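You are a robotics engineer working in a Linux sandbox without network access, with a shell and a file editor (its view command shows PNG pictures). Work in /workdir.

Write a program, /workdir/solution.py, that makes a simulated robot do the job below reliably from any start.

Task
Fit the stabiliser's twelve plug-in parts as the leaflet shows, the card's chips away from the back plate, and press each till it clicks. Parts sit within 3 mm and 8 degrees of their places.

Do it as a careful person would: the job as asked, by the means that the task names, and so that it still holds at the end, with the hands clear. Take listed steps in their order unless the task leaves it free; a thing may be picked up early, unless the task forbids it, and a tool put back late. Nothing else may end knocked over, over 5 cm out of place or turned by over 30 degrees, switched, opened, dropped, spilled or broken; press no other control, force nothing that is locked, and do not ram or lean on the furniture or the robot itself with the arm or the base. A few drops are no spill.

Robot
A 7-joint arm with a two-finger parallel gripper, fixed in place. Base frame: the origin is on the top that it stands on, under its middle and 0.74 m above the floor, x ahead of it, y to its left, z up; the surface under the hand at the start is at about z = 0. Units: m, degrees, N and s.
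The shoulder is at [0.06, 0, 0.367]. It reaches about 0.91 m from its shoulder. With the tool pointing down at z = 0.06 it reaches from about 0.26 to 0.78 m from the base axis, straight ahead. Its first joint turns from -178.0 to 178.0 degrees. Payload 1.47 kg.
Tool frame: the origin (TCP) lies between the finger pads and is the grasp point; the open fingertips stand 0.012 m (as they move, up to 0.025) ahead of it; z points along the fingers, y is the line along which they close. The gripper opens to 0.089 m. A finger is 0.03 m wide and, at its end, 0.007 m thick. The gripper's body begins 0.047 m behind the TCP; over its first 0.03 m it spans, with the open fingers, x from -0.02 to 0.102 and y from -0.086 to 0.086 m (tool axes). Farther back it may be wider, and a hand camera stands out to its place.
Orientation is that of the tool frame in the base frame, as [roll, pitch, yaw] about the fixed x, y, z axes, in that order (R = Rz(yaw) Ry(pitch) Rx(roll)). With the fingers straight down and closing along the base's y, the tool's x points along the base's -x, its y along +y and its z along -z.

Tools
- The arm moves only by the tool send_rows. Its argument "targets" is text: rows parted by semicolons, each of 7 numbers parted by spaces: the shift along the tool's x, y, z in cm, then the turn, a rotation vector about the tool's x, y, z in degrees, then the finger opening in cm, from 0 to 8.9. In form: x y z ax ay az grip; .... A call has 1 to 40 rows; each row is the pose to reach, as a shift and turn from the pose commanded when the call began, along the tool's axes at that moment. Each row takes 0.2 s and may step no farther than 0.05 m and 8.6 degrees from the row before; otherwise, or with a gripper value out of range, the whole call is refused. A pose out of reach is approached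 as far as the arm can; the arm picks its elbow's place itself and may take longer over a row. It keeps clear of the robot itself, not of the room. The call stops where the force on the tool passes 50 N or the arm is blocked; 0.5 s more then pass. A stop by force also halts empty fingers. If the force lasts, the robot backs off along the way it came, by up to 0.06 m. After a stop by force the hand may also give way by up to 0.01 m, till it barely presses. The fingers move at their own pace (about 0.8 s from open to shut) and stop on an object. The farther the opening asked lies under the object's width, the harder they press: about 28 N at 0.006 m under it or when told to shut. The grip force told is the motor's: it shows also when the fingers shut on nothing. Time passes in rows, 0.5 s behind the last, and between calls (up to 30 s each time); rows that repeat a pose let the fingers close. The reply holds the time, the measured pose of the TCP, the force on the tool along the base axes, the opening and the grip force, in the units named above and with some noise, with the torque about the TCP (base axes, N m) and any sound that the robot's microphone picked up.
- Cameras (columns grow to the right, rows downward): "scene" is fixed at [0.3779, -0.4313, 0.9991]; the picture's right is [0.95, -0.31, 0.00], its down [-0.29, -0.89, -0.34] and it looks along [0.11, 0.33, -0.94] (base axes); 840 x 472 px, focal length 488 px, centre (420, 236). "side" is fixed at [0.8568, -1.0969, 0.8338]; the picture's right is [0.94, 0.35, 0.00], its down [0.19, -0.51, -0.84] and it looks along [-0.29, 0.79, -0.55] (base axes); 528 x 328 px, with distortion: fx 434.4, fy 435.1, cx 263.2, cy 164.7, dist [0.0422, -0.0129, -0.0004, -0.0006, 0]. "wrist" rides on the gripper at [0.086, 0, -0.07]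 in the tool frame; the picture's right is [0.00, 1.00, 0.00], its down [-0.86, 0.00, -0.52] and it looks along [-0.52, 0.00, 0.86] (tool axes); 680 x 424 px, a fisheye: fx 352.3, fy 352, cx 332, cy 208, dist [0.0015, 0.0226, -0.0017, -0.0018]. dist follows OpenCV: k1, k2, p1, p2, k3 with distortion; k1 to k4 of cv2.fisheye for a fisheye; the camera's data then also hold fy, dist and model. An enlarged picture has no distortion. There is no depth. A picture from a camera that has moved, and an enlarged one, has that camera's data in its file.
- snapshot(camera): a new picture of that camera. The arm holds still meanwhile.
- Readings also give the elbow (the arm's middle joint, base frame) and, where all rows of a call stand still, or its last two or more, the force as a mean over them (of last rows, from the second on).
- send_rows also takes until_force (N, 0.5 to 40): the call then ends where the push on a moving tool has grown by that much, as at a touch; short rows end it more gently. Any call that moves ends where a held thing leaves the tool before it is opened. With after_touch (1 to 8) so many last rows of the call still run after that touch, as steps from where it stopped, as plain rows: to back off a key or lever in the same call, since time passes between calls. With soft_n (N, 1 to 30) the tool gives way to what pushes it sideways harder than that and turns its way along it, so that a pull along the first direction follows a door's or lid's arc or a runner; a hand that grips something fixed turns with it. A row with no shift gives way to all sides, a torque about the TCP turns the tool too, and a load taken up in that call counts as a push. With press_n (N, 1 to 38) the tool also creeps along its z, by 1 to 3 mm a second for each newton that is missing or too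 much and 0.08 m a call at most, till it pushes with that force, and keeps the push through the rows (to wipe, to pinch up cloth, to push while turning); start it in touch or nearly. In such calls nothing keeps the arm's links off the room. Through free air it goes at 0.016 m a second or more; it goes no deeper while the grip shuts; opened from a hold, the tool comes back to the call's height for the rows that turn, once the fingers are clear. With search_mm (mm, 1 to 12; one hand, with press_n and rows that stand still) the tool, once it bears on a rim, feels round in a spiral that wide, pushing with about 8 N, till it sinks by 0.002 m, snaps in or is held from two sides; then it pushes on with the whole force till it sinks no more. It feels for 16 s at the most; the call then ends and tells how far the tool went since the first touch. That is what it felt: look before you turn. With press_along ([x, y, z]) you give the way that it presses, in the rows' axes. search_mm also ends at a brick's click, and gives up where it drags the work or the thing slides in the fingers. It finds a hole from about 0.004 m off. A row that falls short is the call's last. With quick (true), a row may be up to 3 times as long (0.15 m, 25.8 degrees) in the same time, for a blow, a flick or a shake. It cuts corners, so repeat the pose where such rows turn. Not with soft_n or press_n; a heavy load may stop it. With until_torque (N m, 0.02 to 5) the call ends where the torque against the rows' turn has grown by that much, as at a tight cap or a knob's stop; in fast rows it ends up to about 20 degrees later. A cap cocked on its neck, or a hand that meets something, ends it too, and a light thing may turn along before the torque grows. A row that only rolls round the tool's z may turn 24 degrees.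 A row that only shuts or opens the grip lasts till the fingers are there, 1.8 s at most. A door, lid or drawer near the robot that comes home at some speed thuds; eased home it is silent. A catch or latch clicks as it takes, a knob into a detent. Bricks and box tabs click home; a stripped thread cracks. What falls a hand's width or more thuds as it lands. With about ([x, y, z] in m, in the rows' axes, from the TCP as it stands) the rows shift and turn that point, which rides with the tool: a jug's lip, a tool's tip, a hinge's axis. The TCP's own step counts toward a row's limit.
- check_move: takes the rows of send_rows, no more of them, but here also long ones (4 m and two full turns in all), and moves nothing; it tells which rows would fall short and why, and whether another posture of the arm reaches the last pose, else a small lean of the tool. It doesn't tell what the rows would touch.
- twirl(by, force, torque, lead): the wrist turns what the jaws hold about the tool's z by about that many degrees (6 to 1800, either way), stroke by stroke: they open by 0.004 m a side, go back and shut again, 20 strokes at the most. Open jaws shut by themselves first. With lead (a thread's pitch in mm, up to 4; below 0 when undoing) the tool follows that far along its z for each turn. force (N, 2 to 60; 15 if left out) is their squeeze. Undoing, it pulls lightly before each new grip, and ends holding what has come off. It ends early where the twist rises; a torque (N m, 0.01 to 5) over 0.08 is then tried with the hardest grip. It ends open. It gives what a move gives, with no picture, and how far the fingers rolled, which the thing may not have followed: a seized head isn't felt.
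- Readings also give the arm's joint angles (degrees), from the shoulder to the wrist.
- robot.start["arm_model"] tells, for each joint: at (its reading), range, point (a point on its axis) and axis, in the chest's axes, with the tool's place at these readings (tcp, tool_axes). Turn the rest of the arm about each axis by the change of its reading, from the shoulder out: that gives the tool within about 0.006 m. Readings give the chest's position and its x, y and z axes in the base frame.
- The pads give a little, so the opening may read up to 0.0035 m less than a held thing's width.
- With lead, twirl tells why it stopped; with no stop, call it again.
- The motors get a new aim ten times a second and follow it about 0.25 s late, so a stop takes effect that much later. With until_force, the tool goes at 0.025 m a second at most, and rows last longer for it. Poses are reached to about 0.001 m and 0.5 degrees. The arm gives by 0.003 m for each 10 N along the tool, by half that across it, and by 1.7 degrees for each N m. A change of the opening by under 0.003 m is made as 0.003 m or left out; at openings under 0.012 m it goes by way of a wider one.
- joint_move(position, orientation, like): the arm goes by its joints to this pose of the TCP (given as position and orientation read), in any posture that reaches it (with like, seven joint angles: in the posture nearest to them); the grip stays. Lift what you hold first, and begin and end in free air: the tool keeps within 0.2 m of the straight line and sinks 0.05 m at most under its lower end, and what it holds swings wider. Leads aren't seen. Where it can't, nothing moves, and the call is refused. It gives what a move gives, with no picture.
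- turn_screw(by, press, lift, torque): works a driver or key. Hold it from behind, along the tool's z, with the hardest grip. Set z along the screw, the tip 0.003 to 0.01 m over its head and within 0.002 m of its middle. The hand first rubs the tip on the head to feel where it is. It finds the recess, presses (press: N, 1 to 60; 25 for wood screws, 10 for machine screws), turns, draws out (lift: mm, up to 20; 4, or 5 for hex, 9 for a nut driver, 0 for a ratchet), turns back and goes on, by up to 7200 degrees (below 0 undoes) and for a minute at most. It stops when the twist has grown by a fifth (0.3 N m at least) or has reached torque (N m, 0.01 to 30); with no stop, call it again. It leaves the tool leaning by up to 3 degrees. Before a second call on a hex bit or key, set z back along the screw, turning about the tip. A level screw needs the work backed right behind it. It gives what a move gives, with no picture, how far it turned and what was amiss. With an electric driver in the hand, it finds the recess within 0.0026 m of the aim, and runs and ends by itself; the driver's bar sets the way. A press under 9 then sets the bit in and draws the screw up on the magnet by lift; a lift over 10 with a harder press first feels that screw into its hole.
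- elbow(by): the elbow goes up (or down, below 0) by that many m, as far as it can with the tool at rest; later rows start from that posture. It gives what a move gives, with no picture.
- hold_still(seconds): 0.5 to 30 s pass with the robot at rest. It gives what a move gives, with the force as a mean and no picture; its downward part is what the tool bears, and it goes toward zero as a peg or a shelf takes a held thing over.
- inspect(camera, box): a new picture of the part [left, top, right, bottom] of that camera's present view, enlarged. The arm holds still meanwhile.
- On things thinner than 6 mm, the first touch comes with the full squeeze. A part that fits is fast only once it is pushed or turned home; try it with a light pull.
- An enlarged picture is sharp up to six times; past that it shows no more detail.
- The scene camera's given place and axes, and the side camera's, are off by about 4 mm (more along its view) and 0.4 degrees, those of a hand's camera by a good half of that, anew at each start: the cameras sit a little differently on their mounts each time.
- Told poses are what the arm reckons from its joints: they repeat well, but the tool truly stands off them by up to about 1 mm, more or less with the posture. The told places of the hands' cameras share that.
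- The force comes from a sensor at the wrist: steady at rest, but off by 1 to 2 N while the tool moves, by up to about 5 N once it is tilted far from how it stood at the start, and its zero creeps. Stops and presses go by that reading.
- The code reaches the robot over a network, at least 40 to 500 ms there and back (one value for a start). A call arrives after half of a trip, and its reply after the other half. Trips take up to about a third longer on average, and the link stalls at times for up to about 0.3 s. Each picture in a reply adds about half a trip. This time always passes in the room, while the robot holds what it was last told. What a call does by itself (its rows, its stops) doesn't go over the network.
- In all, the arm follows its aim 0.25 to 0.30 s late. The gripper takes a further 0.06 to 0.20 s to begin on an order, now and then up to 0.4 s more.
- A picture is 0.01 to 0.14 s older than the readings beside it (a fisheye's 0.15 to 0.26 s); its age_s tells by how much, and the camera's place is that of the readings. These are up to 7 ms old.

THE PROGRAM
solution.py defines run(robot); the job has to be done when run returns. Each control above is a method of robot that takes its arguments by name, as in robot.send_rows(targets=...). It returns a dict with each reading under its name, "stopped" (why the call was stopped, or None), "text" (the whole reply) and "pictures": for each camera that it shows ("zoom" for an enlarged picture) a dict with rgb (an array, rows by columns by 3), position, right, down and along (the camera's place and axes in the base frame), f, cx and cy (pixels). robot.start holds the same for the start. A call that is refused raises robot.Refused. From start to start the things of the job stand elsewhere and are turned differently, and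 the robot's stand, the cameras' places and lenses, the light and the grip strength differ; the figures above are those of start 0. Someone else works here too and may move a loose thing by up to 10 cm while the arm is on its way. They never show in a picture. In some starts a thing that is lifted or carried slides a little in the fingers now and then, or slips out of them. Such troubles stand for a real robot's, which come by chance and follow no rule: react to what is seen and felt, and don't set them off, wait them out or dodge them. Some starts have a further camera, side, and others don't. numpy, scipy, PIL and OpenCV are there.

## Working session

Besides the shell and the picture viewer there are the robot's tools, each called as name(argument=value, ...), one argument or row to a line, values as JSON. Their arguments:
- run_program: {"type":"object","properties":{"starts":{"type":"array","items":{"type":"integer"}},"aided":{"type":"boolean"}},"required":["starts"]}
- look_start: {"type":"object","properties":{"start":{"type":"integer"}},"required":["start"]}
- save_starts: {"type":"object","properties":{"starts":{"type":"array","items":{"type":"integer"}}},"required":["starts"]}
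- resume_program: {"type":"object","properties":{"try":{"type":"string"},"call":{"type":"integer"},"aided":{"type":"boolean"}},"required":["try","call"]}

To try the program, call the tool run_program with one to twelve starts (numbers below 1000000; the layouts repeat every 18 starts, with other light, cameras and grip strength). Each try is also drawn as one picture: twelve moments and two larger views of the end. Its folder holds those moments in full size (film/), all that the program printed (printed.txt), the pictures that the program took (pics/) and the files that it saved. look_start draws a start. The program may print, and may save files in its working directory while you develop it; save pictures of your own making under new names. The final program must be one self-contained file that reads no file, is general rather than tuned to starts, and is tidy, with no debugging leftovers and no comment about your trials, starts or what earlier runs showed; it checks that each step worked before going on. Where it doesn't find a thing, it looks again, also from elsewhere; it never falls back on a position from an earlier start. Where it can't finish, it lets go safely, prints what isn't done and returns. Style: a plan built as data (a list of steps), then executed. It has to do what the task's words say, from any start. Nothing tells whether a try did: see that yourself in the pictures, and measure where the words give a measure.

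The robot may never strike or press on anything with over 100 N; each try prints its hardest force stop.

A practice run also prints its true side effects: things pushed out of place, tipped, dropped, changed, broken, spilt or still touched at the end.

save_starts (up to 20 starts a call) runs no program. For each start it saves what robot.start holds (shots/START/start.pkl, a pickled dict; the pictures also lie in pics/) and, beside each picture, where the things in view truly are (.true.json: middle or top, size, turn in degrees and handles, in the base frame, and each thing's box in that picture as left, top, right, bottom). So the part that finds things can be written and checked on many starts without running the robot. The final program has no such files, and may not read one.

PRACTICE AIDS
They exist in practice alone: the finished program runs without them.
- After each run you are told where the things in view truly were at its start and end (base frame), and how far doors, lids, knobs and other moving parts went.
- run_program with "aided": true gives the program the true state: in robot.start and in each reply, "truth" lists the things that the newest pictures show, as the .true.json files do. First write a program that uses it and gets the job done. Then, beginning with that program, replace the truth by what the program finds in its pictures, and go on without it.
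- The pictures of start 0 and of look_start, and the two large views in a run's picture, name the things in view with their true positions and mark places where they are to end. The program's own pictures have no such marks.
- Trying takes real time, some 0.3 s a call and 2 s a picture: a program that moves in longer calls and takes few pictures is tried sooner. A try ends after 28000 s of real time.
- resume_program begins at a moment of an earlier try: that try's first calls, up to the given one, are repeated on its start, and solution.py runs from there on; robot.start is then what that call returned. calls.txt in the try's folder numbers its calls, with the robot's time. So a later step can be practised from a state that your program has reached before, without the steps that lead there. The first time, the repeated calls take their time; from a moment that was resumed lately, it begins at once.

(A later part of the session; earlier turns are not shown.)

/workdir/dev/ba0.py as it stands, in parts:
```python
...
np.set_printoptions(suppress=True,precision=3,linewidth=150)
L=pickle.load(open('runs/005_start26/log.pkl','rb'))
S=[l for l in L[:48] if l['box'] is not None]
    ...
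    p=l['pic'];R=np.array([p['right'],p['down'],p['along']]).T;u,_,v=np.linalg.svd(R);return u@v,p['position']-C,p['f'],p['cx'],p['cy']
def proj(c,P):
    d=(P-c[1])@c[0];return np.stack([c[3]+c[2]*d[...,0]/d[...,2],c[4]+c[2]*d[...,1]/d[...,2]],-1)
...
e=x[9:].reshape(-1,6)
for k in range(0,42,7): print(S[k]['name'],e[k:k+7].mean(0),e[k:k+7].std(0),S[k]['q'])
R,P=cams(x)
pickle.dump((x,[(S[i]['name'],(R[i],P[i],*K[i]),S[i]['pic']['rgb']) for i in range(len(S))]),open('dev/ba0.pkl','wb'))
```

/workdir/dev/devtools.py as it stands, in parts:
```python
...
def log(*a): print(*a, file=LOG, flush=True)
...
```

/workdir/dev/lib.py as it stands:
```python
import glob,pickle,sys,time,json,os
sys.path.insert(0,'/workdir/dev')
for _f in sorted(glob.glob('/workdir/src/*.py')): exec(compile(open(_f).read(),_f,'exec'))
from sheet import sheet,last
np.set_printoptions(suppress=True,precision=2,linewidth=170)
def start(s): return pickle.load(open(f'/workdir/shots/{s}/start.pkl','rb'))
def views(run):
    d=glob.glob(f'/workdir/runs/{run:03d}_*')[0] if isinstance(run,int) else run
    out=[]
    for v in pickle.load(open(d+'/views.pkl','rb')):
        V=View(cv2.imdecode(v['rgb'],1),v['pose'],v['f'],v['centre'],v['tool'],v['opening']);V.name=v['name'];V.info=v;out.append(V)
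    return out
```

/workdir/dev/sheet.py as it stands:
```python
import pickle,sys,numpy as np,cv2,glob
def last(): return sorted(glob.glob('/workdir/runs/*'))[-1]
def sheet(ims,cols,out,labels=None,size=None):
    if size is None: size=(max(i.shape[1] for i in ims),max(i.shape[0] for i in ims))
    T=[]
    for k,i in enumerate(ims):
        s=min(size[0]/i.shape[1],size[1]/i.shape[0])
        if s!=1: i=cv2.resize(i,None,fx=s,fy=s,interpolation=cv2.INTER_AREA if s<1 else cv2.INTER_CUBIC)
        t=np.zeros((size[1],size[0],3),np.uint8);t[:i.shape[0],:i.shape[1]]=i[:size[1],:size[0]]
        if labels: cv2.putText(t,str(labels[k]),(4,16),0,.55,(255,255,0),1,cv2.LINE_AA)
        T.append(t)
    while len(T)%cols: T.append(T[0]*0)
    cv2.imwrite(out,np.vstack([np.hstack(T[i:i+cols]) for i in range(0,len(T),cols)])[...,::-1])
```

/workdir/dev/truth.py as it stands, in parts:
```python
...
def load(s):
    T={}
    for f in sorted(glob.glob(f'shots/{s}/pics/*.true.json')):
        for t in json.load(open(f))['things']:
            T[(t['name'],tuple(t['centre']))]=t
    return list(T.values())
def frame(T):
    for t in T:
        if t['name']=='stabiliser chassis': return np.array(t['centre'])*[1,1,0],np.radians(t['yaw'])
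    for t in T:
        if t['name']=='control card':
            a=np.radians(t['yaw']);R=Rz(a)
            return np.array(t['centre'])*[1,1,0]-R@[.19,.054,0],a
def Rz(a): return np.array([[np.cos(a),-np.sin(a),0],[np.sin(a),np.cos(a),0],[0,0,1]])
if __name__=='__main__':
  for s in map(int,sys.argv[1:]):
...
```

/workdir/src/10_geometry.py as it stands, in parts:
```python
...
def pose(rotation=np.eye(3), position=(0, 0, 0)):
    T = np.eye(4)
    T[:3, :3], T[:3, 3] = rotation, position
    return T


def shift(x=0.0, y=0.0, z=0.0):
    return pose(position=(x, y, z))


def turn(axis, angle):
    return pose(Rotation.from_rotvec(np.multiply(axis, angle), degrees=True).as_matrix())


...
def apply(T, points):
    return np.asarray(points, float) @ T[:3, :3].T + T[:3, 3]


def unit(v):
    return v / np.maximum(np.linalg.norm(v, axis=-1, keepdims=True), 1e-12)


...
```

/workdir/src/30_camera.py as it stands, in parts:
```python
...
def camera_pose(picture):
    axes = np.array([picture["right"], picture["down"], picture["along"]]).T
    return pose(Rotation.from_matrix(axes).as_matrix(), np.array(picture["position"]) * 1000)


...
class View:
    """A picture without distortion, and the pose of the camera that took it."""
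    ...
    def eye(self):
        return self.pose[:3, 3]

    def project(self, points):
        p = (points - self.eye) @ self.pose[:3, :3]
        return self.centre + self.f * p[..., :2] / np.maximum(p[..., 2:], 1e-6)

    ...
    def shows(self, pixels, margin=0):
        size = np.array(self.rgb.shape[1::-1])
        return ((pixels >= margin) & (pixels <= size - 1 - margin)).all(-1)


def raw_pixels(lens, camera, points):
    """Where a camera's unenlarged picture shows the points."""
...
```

```bash
cd /workdir; d=$(ls -d runs/* | tail -1); cat $d/log.txt | cut -c1-330
```

```text
[[  0.    -0.86  -0.52  85.3 ]
 [  1.     0.     0.    -0.6 ]
 [ -0.    -0.52   0.86 -70.  ]
 [  0.     0.     0.     1.  ]]
REFUSED it found no way there; nothing moved [ -0.89   0.17   0.42 153.35   0.16   0.98  -0.07 235.06  -0.42   0.    -0.91 121.21] (array([[ 81.09,  -8.58,  -0.9 , 168.56, -53.76,  31.77, -40.56]]), array([1.29])) [ 80.9 -17.4   1.8 169.9 -43.5  36.9 -50.1]
REFUSED it found no way there; nothing moved [  0.81  -0.5    0.3  116.79  -0.47  -0.87  -0.17 261.03   0.34   0.    -0.94 103.03] (array([[ 86.26,   1.31,  -0.22, 160.66, -35.32,  32.1 , 148.44]]), array([0.47])) [ 81.8 -10.1   6.6 161.2 -25.3  41.3 139.4]
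line [-0.27 -0.02 -0.58 -0.01  0.01  0.01] [ 0.13  0.07 -0.78 -0.01  0.01  0.01]
line [ 0.29 -0.26 -0.84  0.09  0.01  0.01] [-0.11 -0.16 -0.74 -0.01  0.01  0.01]
line [-0.37  0.04  0.16  0.07  0.01  0.01] [-0.27 -0.06  0.06 -0.03  0.01  0.01]
line [ 0.04  0.37 -0.28 -0.04  0.    0.  ] [ 0.14  0.27 -0.18 -0.04  0.    0.  ]
line [-0.32 -0.29 -0.3  -0.03  0.    0.  ] [-0.22 -0.29 -0.3  -0.03  0.    0.  ]
line [ 0.22 -0.33  0.12 -0.03  0.    0.  ] [ 0.42 -0.33  0.12 -0.03  0.    0.  ]
line [ 0.61 -0.27 -0.36  0.08  0.    0.  ] [ 0.21 -0.37 -0.16 -0.02  0.    0.  ]
line [-0.05 -0.08  0.24 -0.04  0.    0.  ] [-0.15  0.02  0.24 -0.04  0.    0.  ]
line [ 0.29  0.17 -0.3  -0.03  0.    0.  ] [ 0.09  0.07 -0.2  -0.03  0.    0.  ]
line [-0.28 -0.66  0.22 -0.02  0.    0.  ] [-0.28 -0.86  0.22 -0.02  0.    0.  ]
line [0.28 0.29 0.22 0.08 0.   0.1 ] [ 0.38  0.09  0.22 -0.02  0.    0.  ]
line [-0.87 -0.11  0.   -0.04 -0.1   0.08] [-0.37 -0.31 -0.2  -0.03  0.   -0.02]
touch 0 0.0 [361.2  37.4  24.5] [0.5 0.7 0.2] time_s: 788.5|position: [0.3612, 0.0374, 0.0245]|orientation stopped in row 16: the force on the tool changed by as much as was asked; the commanded pose now lies on the row's line, as far along as the tool got
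touch 10 9.9 [361.   37.6  25.3] [0.4 0.8 0.1] time_s: 795.0|position: [0.361, 0.0376, 0.0253]|orientation: stopped in row 15: the force on the tool changed by as much as was asked; the commanded pose now lies on the row's line, as far along as the tool got
touch 20 20.1 [360.5  37.8  25.3] [0.5 0.9 0.1] time_s: 801.5|position: [0.3605, 0.0378, 0.0253]|orientation stopped in row 15: the force on the tool changed by as much as was asked; the commanded pose now lies on the row's line, as far along as the tool got
touch 30 29.9 [360.3  37.6  24.9] [0.3 0.8 0.2] time_s: 808.1|position: [0.3603, 0.0376, 0.0249]|orientation stopped in row 15: the force on the tool changed by as much as was asked; the commanded pose now lies on the row's line, as far along as the tool got
touch 45 44.900000000000006 [359.9  37.5  23.6] [0.8 0.7 0.3] time_s: 814.8|position: [0.3599, 0.0375, 0.0236]|orientation stopped in row 16: the force on the tool changed by as much as was asked; the commanded pose now lies on the row's line, as far along as the tool got
touch 60 59.8 [360.6  37.7  21.3] [0.4 0.5 0.3] time_s: 822.2|position: [0.3606, 0.0377, 0.0213]|orientation stopped in row 18: the force on the tool changed by as much as was asked; the commanded pose now lies on the row's line, as far along as the tool got
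touch 89 88.7 [360.3  37.3  12.1] [0.6 0.9 0.2] time_s: 831.1|position: [0.3603, 0.0373, 0.0121]|orientation stopped in row 26: the force on the tool changed by as much as was asked; the commanded pose now lies on the row's line, as far along as the tool got
```

```bash
cd /workdir
python3 - <<'E'
s=open('dev/ba0.py').read()
a=s.index("L=pickle.load");b=s.index("def proj(")
s=s[:a]+'''from lib import views
V=views(7);C=np.array([.39,.322,0])
S=[dict(name=v.name,pic=dict(rgb=v.rgb),v=v,q='') for v in V if v.name[:3]=='pcb' or v.name[0]=='s']
def cam(l):
    v=l['v'];return v.pose[:3,:3],v.pose[:3,3]/1000-C,v.f,*v.centre
'''+s[b:]
s=s.replace("range(0,42,7)","range(0,len(S),7)").replace("Z=.0205","Z=.024").replace("[:25]","[:12]").replace("x[6]=20","x[6]=24")
open('dev/ba1.py','w').write(s)
E
time python3 dev/ba1.py
```

```text
14100
[-0.06  0.07  0.22  0.47 -0.21 -1.19 22.62 -0.   -0.05] 0.19922836698139137
[-0.01  0.02  0.19  0.65 -0.21 -0.25 22.71  0.   -0.01] 0.04689790482788927
pcb_0_0 [-0.   -0.01  0.01 -0.03  0.    0.02] [0.02 0.02 0.01 0.24 0.16 0.2 ] 
pcb_-90_0 [ 0.01 -0.    0.   -0.02 -0.09 -0.05] [0.02 0.02 0.01 0.26 0.13 0.23] 
pcb_-60_-25 [ 0.01 -0.01 -0.    0.02  0.03  0.05] [0.02 0.02 0.01 0.28 0.24 0.16] 
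pcb_90_15 [-0.   -0.01 -0.    0.04  0.02 -0.13] [0.02 0.02 0.01 0.27 0.13 0.14] 
pcb_150_10 [ 0.01  0.   -0.01  0.08 -0.02 -0.03] [0.03 0.02 0.01 0.32 0.22 0.1 ] 
pcb_20_-25 [-0.    0.01  0.    0.01  0.11  0.06] [0.01 0.02 0.01 0.29 0.18 0.15] 
pcb_-90_30 [-0.02  0.   -0.01 -0.1  -0.03  0.04] [0.01 0.01 0.01 0.25 0.26 0.17] 
pcb_100_-15 [-0.01  0.01  0.   -0.04  0.   -0.02] [0.04 0.02 0.01 0.31 0.13 0.18] 
real	0m48.249s
user	1m5.343s
sys	0m4.113s
```

```bash
cd /workdir; cat > dev/ortho.py <<'E'
from lib import *
x,D=pickle.load(open('dev/ba0.pkl','rb'))
BV=[]
for n,(R,P,f,cx,cy),rgb in D:
    v=View(rgb,pose(R,P*1000),f,np.array([cx,cy]));v.name=n;BV.append(v)
def ortho(vs,x0,x1,y0,y1,z,k,grid=10,T=np.eye(4),how='median'):
    xx,yy=np.meshgrid(np.arange(x0,x1,1/k),np.arange(y1,y0,-1/k));P=apply(T,np.stack([xx,yy,xx*0+z],-1));S=[]
    for v in vs:
        u=v.project(P).astype('f4');ok=v.shows(u)
        if ok.mean()<.03: continue
        o=cv2.remap(v.rgb,u[...,0],u[...,1],cv2.INTER_LINEAR).astype('f4');o[~ok]=np.nan;S.append(o)
    o=np.nan_to_num(np.nanmean(S,0)).astype('u1').copy()
    for g in np.arange(np.ceil(x0/grid)*grid,x1,grid):
        u=int(round((g-x0)*k));o[::4,u]=(255,0,255);cv2.putText(o,f'{g:.0f}',(u+2,12),0,.4,(255,255,0),1)
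    for g in np.arange(np.ceil(y0/grid)*grid+grid,y1,grid):
        u=int(round((y1-g)*k));o[u,::4]=(255,0,255);cv2.putText(o,f'{g:.0f}',(2,u-2),0,.4,(255,255,0),1)
    return o
if __name__=='__main__':
    a=ortho([v for v in BV if v.name[0]=='s'],-115,115,-90,40,31,7)
    cv2.imwrite('view/a.png',a[...,::-1])
E
python3 dev/ortho.py 2>/dev/null
```

```text
(no output)
```

View /workdir/view/a.png

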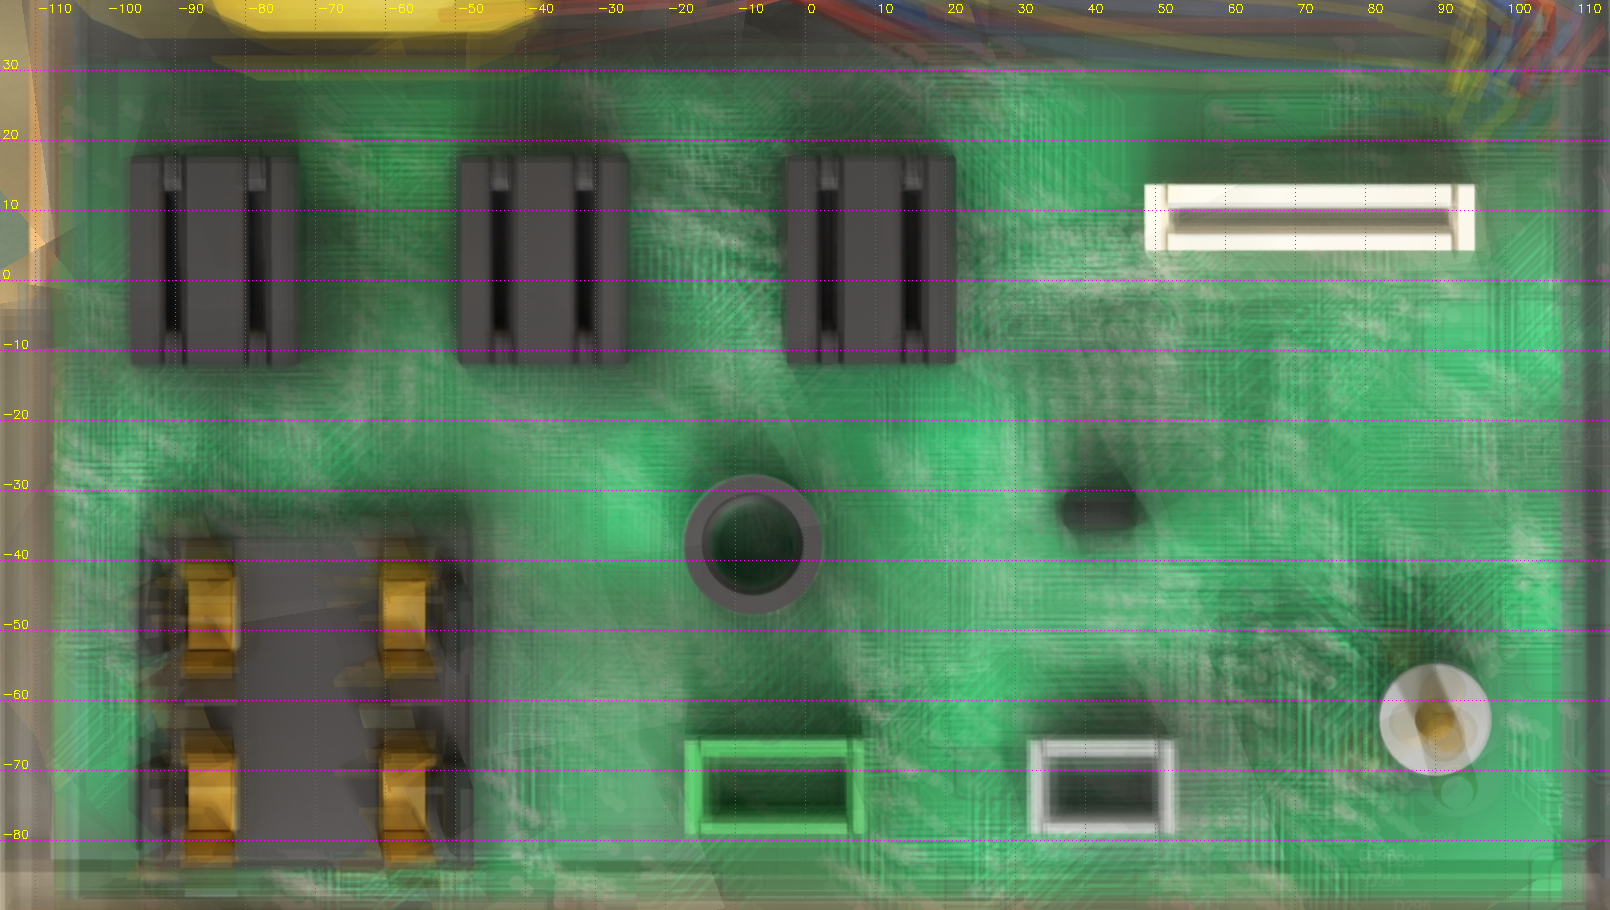

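```bash
cd /workdir; cat > dev/o2.py <<'E'
from ortho import *
E=pose(Rotation.from_rotvec(x[:3],degrees=True).as_matrix(),x[3:6])
V=views(7)
for v in V: v.pose=v.pose@E
if __name__=='__main__':
  ims=[];lab=[]
  for n,z,h in (('blue relay',32,22),('green link block',24,16),('grey link block',24,16),('pilot lamp',19,16),('heat sink',21,18),('trimmer cap',27,14),('cartridge fuse',23,26),('fuse cover',34,32)):
    vs=[v for v in V if v.name.startswith(n)];t=vs[0].info['truth'];vs=[v for v in vs if v.info['truth']==t]
    T=shift(t['centre'][0]*1000,t['centre'][1]*1000,0)@turn(Z,t['yaw'])
    vs=sorted(vs,key=lambda v:-unit(v.eye-T[:3,3])[2])[:3 if n!='pilot lamp' else 1]
    ims.append(ortho(vs,-h,h,-h,h,z,210/h,5,T));lab.append('')
  vs=[v for v in V if v.name.startswith('control card_-90')];T=shift(580,376,0)@turn(X,90)
  ims.append(ortho(vs,-32,32,0,64,-1.5,210/32,5,T));lab.append('')
  ims.append(ortho([v for v in V if v.name.startswith('control card')],-32,32,-32,32,57,210/32,5,shift(580,376,0)));lab.append('')
  ims.append(ortho([v for v in V if v.name.startswith('control card')],-32,32,-32,32,19,210/32,5,shift(580,376,0)));lab.append('')
  ims.append(ortho([v for v in V if v.name.startswith('f21')],-32,32,-32,32,15,210/32,5,[v for v in V if v.name=='f21'][0].tool@turn(Y,90)));lab.append('')
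  sheet(ims,4,'view/a.png')
E
python3 dev/o2.py 2>/dev/null
```

```text
(no output)
```

View /workdir/view/a.png

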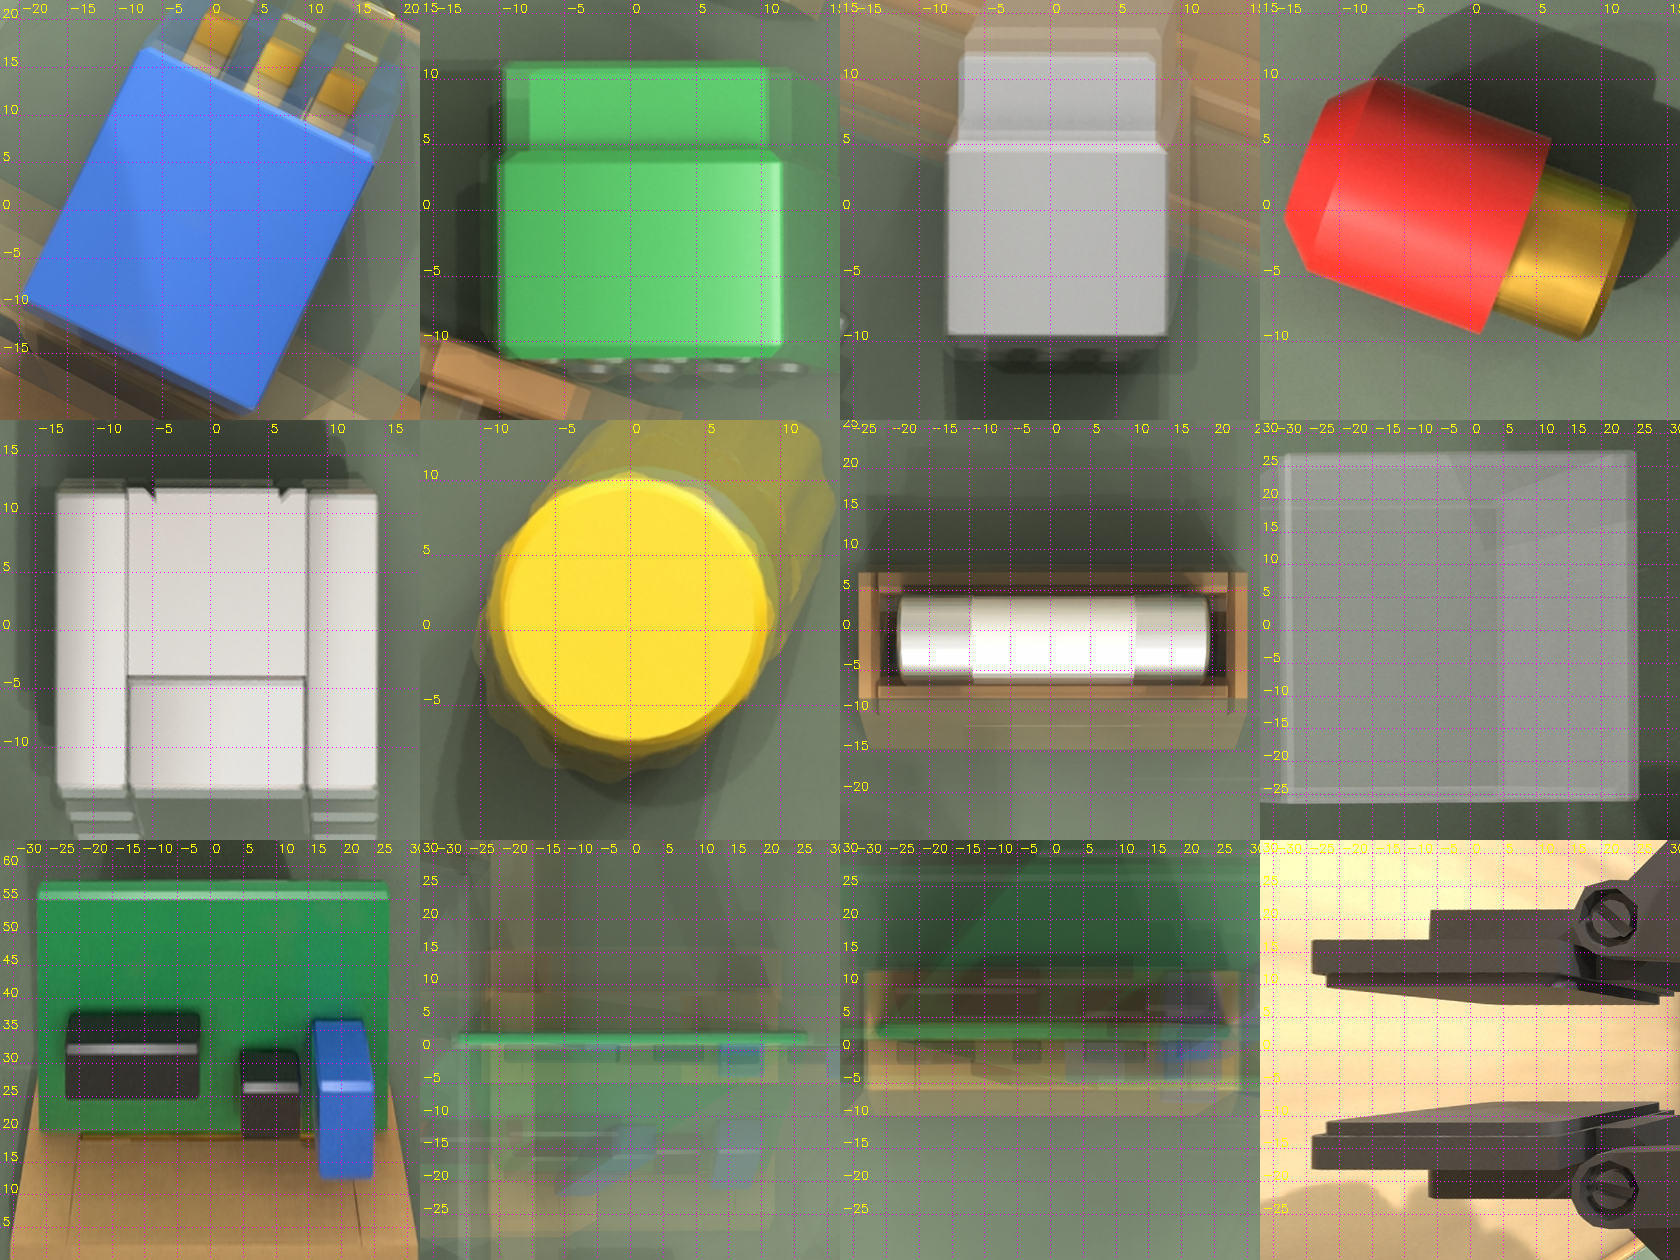

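```bash
cd /workdir; cat > dev/col.py <<'E'
from lib import *
import truth
def samp(pic,P,r=1):
    u=raw_pixels(pic,camera_pose(pic),np.array(P,float)).round().astype(int);h,w=pic['rgb'].shape[:2]
    c=[pic['rgb'][y-r:y+r+1,x-r:x+r+1].reshape(-1,3).mean(0) for x,y in np.atleast_2d(u) if 3<x<w-3 and 3<y<h-3]
    return np.median(c,0) if c else np.full(3,np.nan)
def ch(c): return f'{np.log(c[0]/c[1]):5.2f} {np.log(c[2]/c[1]):5.2f} {c[1]:3.0f}'
for s in range(0,37,2):
    st=start(s);T=truth.load(s);c,a=truth.frame(T);C=shift(*c*1000)@turn(Z,np.degrees(a));o=[]
    for cam in ('scene','wrist'):
        p=st['pictures'][cam]
        mat=samp(p,apply(C,[(x,y,11) for x in (-310,-290,-230,-200,160,220,260,310) for y in (-150,-100,-60,10,90,120)]))
        tab=samp(p,apply(C,[(x,y,0) for x in range(-200,250,50) for y in (-200,-250,-300)]))
        pap=samp(p,apply(C,[(x,162+.7*z,z) for x in (-204,204) for z in (20,60,100,140)]+[(x,166,6) for x in (-150,-50,50,150)]),0)
        o.append(f'mat {ch(mat)} tab {ch(tab/mat*100)} pap {ch(pap/mat*100)}')
    print(s,' | '.join(o))
E
python3 dev/col.py 2>/dev/null
```

```text
0 mat -0.09 -0.15  81 tab  0.28 -0.11 135 pap  0.13  0.12 218 | mat -0.13 -0.13  91 tab  0.26 -0.05 147 pap  0.06  0.06 149
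2 mat -0.09 -0.17  71 tab  0.23 -0.10 152 pap  0.09  0.12 178 | mat -0.08 -0.22  87 tab  0.22  0.01 171 pap  0.12  0.15 200
4 mat -0.02 -0.26  78 tab  0.24 -0.05 144 pap  0.13  0.16 164 | mat -0.06 -0.22  70 tab  0.28 -0.08 139 pap  0.16  0.11 149
6 mat -0.13 -0.12  93 tab  0.28 -0.11 131 pap  0.20  0.08 131 | mat -0.15 -0.15  81 tab  0.27 -0.07 141 pap  0.17  0.11 152
8 mat -0.13 -0.19  84 tab  0.29 -0.06 122 pap  0.18  0.15 194 | mat -0.15 -0.13  74 tab  0.29 -0.11 127 pap  0.14  0.12 156
10 mat -0.12 -0.15  69 tab  0.29 -0.11 129 pap  0.14  0.11 221 | mat -0.18 -0.13  75 tab  0.27 -0.07 131 pap  0.09  0.13 130
12 mat -0.11 -0.15  65 tab  0.28 -0.12 140 pap  0.16  0.09 165 | mat -0.08 -0.17  67 tab  0.24 -0.05 183 pap  0.16  0.10 172
14 mat -0.16 -0.12  94 tab  0.27 -0.13 150 pap  0.15  0.10 208 | mat -0.21 -0.15  89 tab  0.27 -0.05 145 pap  0.09  0.06 140
16 mat -0.15 -0.12  82 tab  0.25 -0.12 152 pap  0.16  0.09 190 | mat -0.12 -0.17  91 tab  0.28 -0.09 139 pap  0.15  0.12 168
18 mat -0.05 -0.16  74 tab  0.24 -0.08 153 pap  0.12  0.10 211 | mat -0.14 -0.17  68 tab  0.31 -0.10 152 pap  0.16  0.12 173
20 mat -0.05 -0.20  67 tab  0.29 -0.13 127 pap  0.15  0.12 179 | mat -0.13 -0.18  74 tab  0.28 -0.04 142 pap  0.17  0.10  92
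22 mat -0.12 -0.15  73 tab  0.24  0.05 163 pap  0.17  0.11 160 | mat  0.02 -0.24  90 tab  0.26 -0.07 133 pap  0.14  0.12 114
24 mat -0.13 -0.16  78 tab  0.29 -0.07 138 pap  0.29 -0.12  80 | mat -0.17 -0.12  55 tab  0.30 -0.11 151 pap  0.15  0.12 220
26 mat -0.23 -0.04  80 tab  0.30 -0.11 137 pap  0.17  0.10 211 | mat -0.13 -0.13  71 tab  0.25 -0.03 153 pap  0.12  0.07 155
28 mat -0.06 -0.19  91 tab  0.28 -0.11 139 pap  0.13  0.12 173 | mat -0.14 -0.13  86 tab  0.27 -0.06 142 pap  0.15  0.11 200
30 mat -0.09 -0.18  72 tab  0.27 -0.11 142 pap  0.08  0.10 115 | mat -0.12 -0.19  75 tab  0.28 -0.10 141 pap  0.13  0.14 168
32 mat -0.09 -0.16  69 tab  0.26 -0.12 166 pap  0.14  0.11 221 | mat -0.08 -0.21  79 tab  0.26 -0.07 143 pap  0.12  0.12 183
34 mat -0.13 -0.13  74 tab  0.26 -0.10 146 pap  0.15  0.11 198 | mat -0.10 -0.18  80 tab  0.26 -0.08 131 pap  0.13  0.13 165
36 mat  0.02 -0.26  66 tab  0.14  0.14 172 pap  0.09  0.01 106 | mat -0.09 -0.22  75 tab  0.29 -0.08 153 pap  0.17  0.13 170
```

```bash
cd /workdir; cat > dev/o3.py <<'E'
from o2 import *
C=shift(390,322,0)
P=[v for v in V if v.name[:3] in('pcb','n0_','n1_','n2_','n3_')]
a=ortho(P,-140,280,-120,120,21,3.8,20,C)
b=ortho([v for v in V if v.name[:3] in('pcb','n2_','n3_')],-140,130,10,120,52,3,20,C)
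c=ortho([v for v in V if v.name[:3] in('pcb','n2_','n3_')],-140,130,10,120,61,3,20,C)
o=np.zeros((a.shape[0]+330,1620,3),'u1');o[:a.shape[0],:a.shape[1]]=a;o[-330:,:810]=b[:330,:810];o[-330:,810:]=c[:330,:810]
cv2.imwrite('view/a.png',o[...,::-1])
E
python3 dev/o3.py 2>/dev/null
```

```text
(no output)
```

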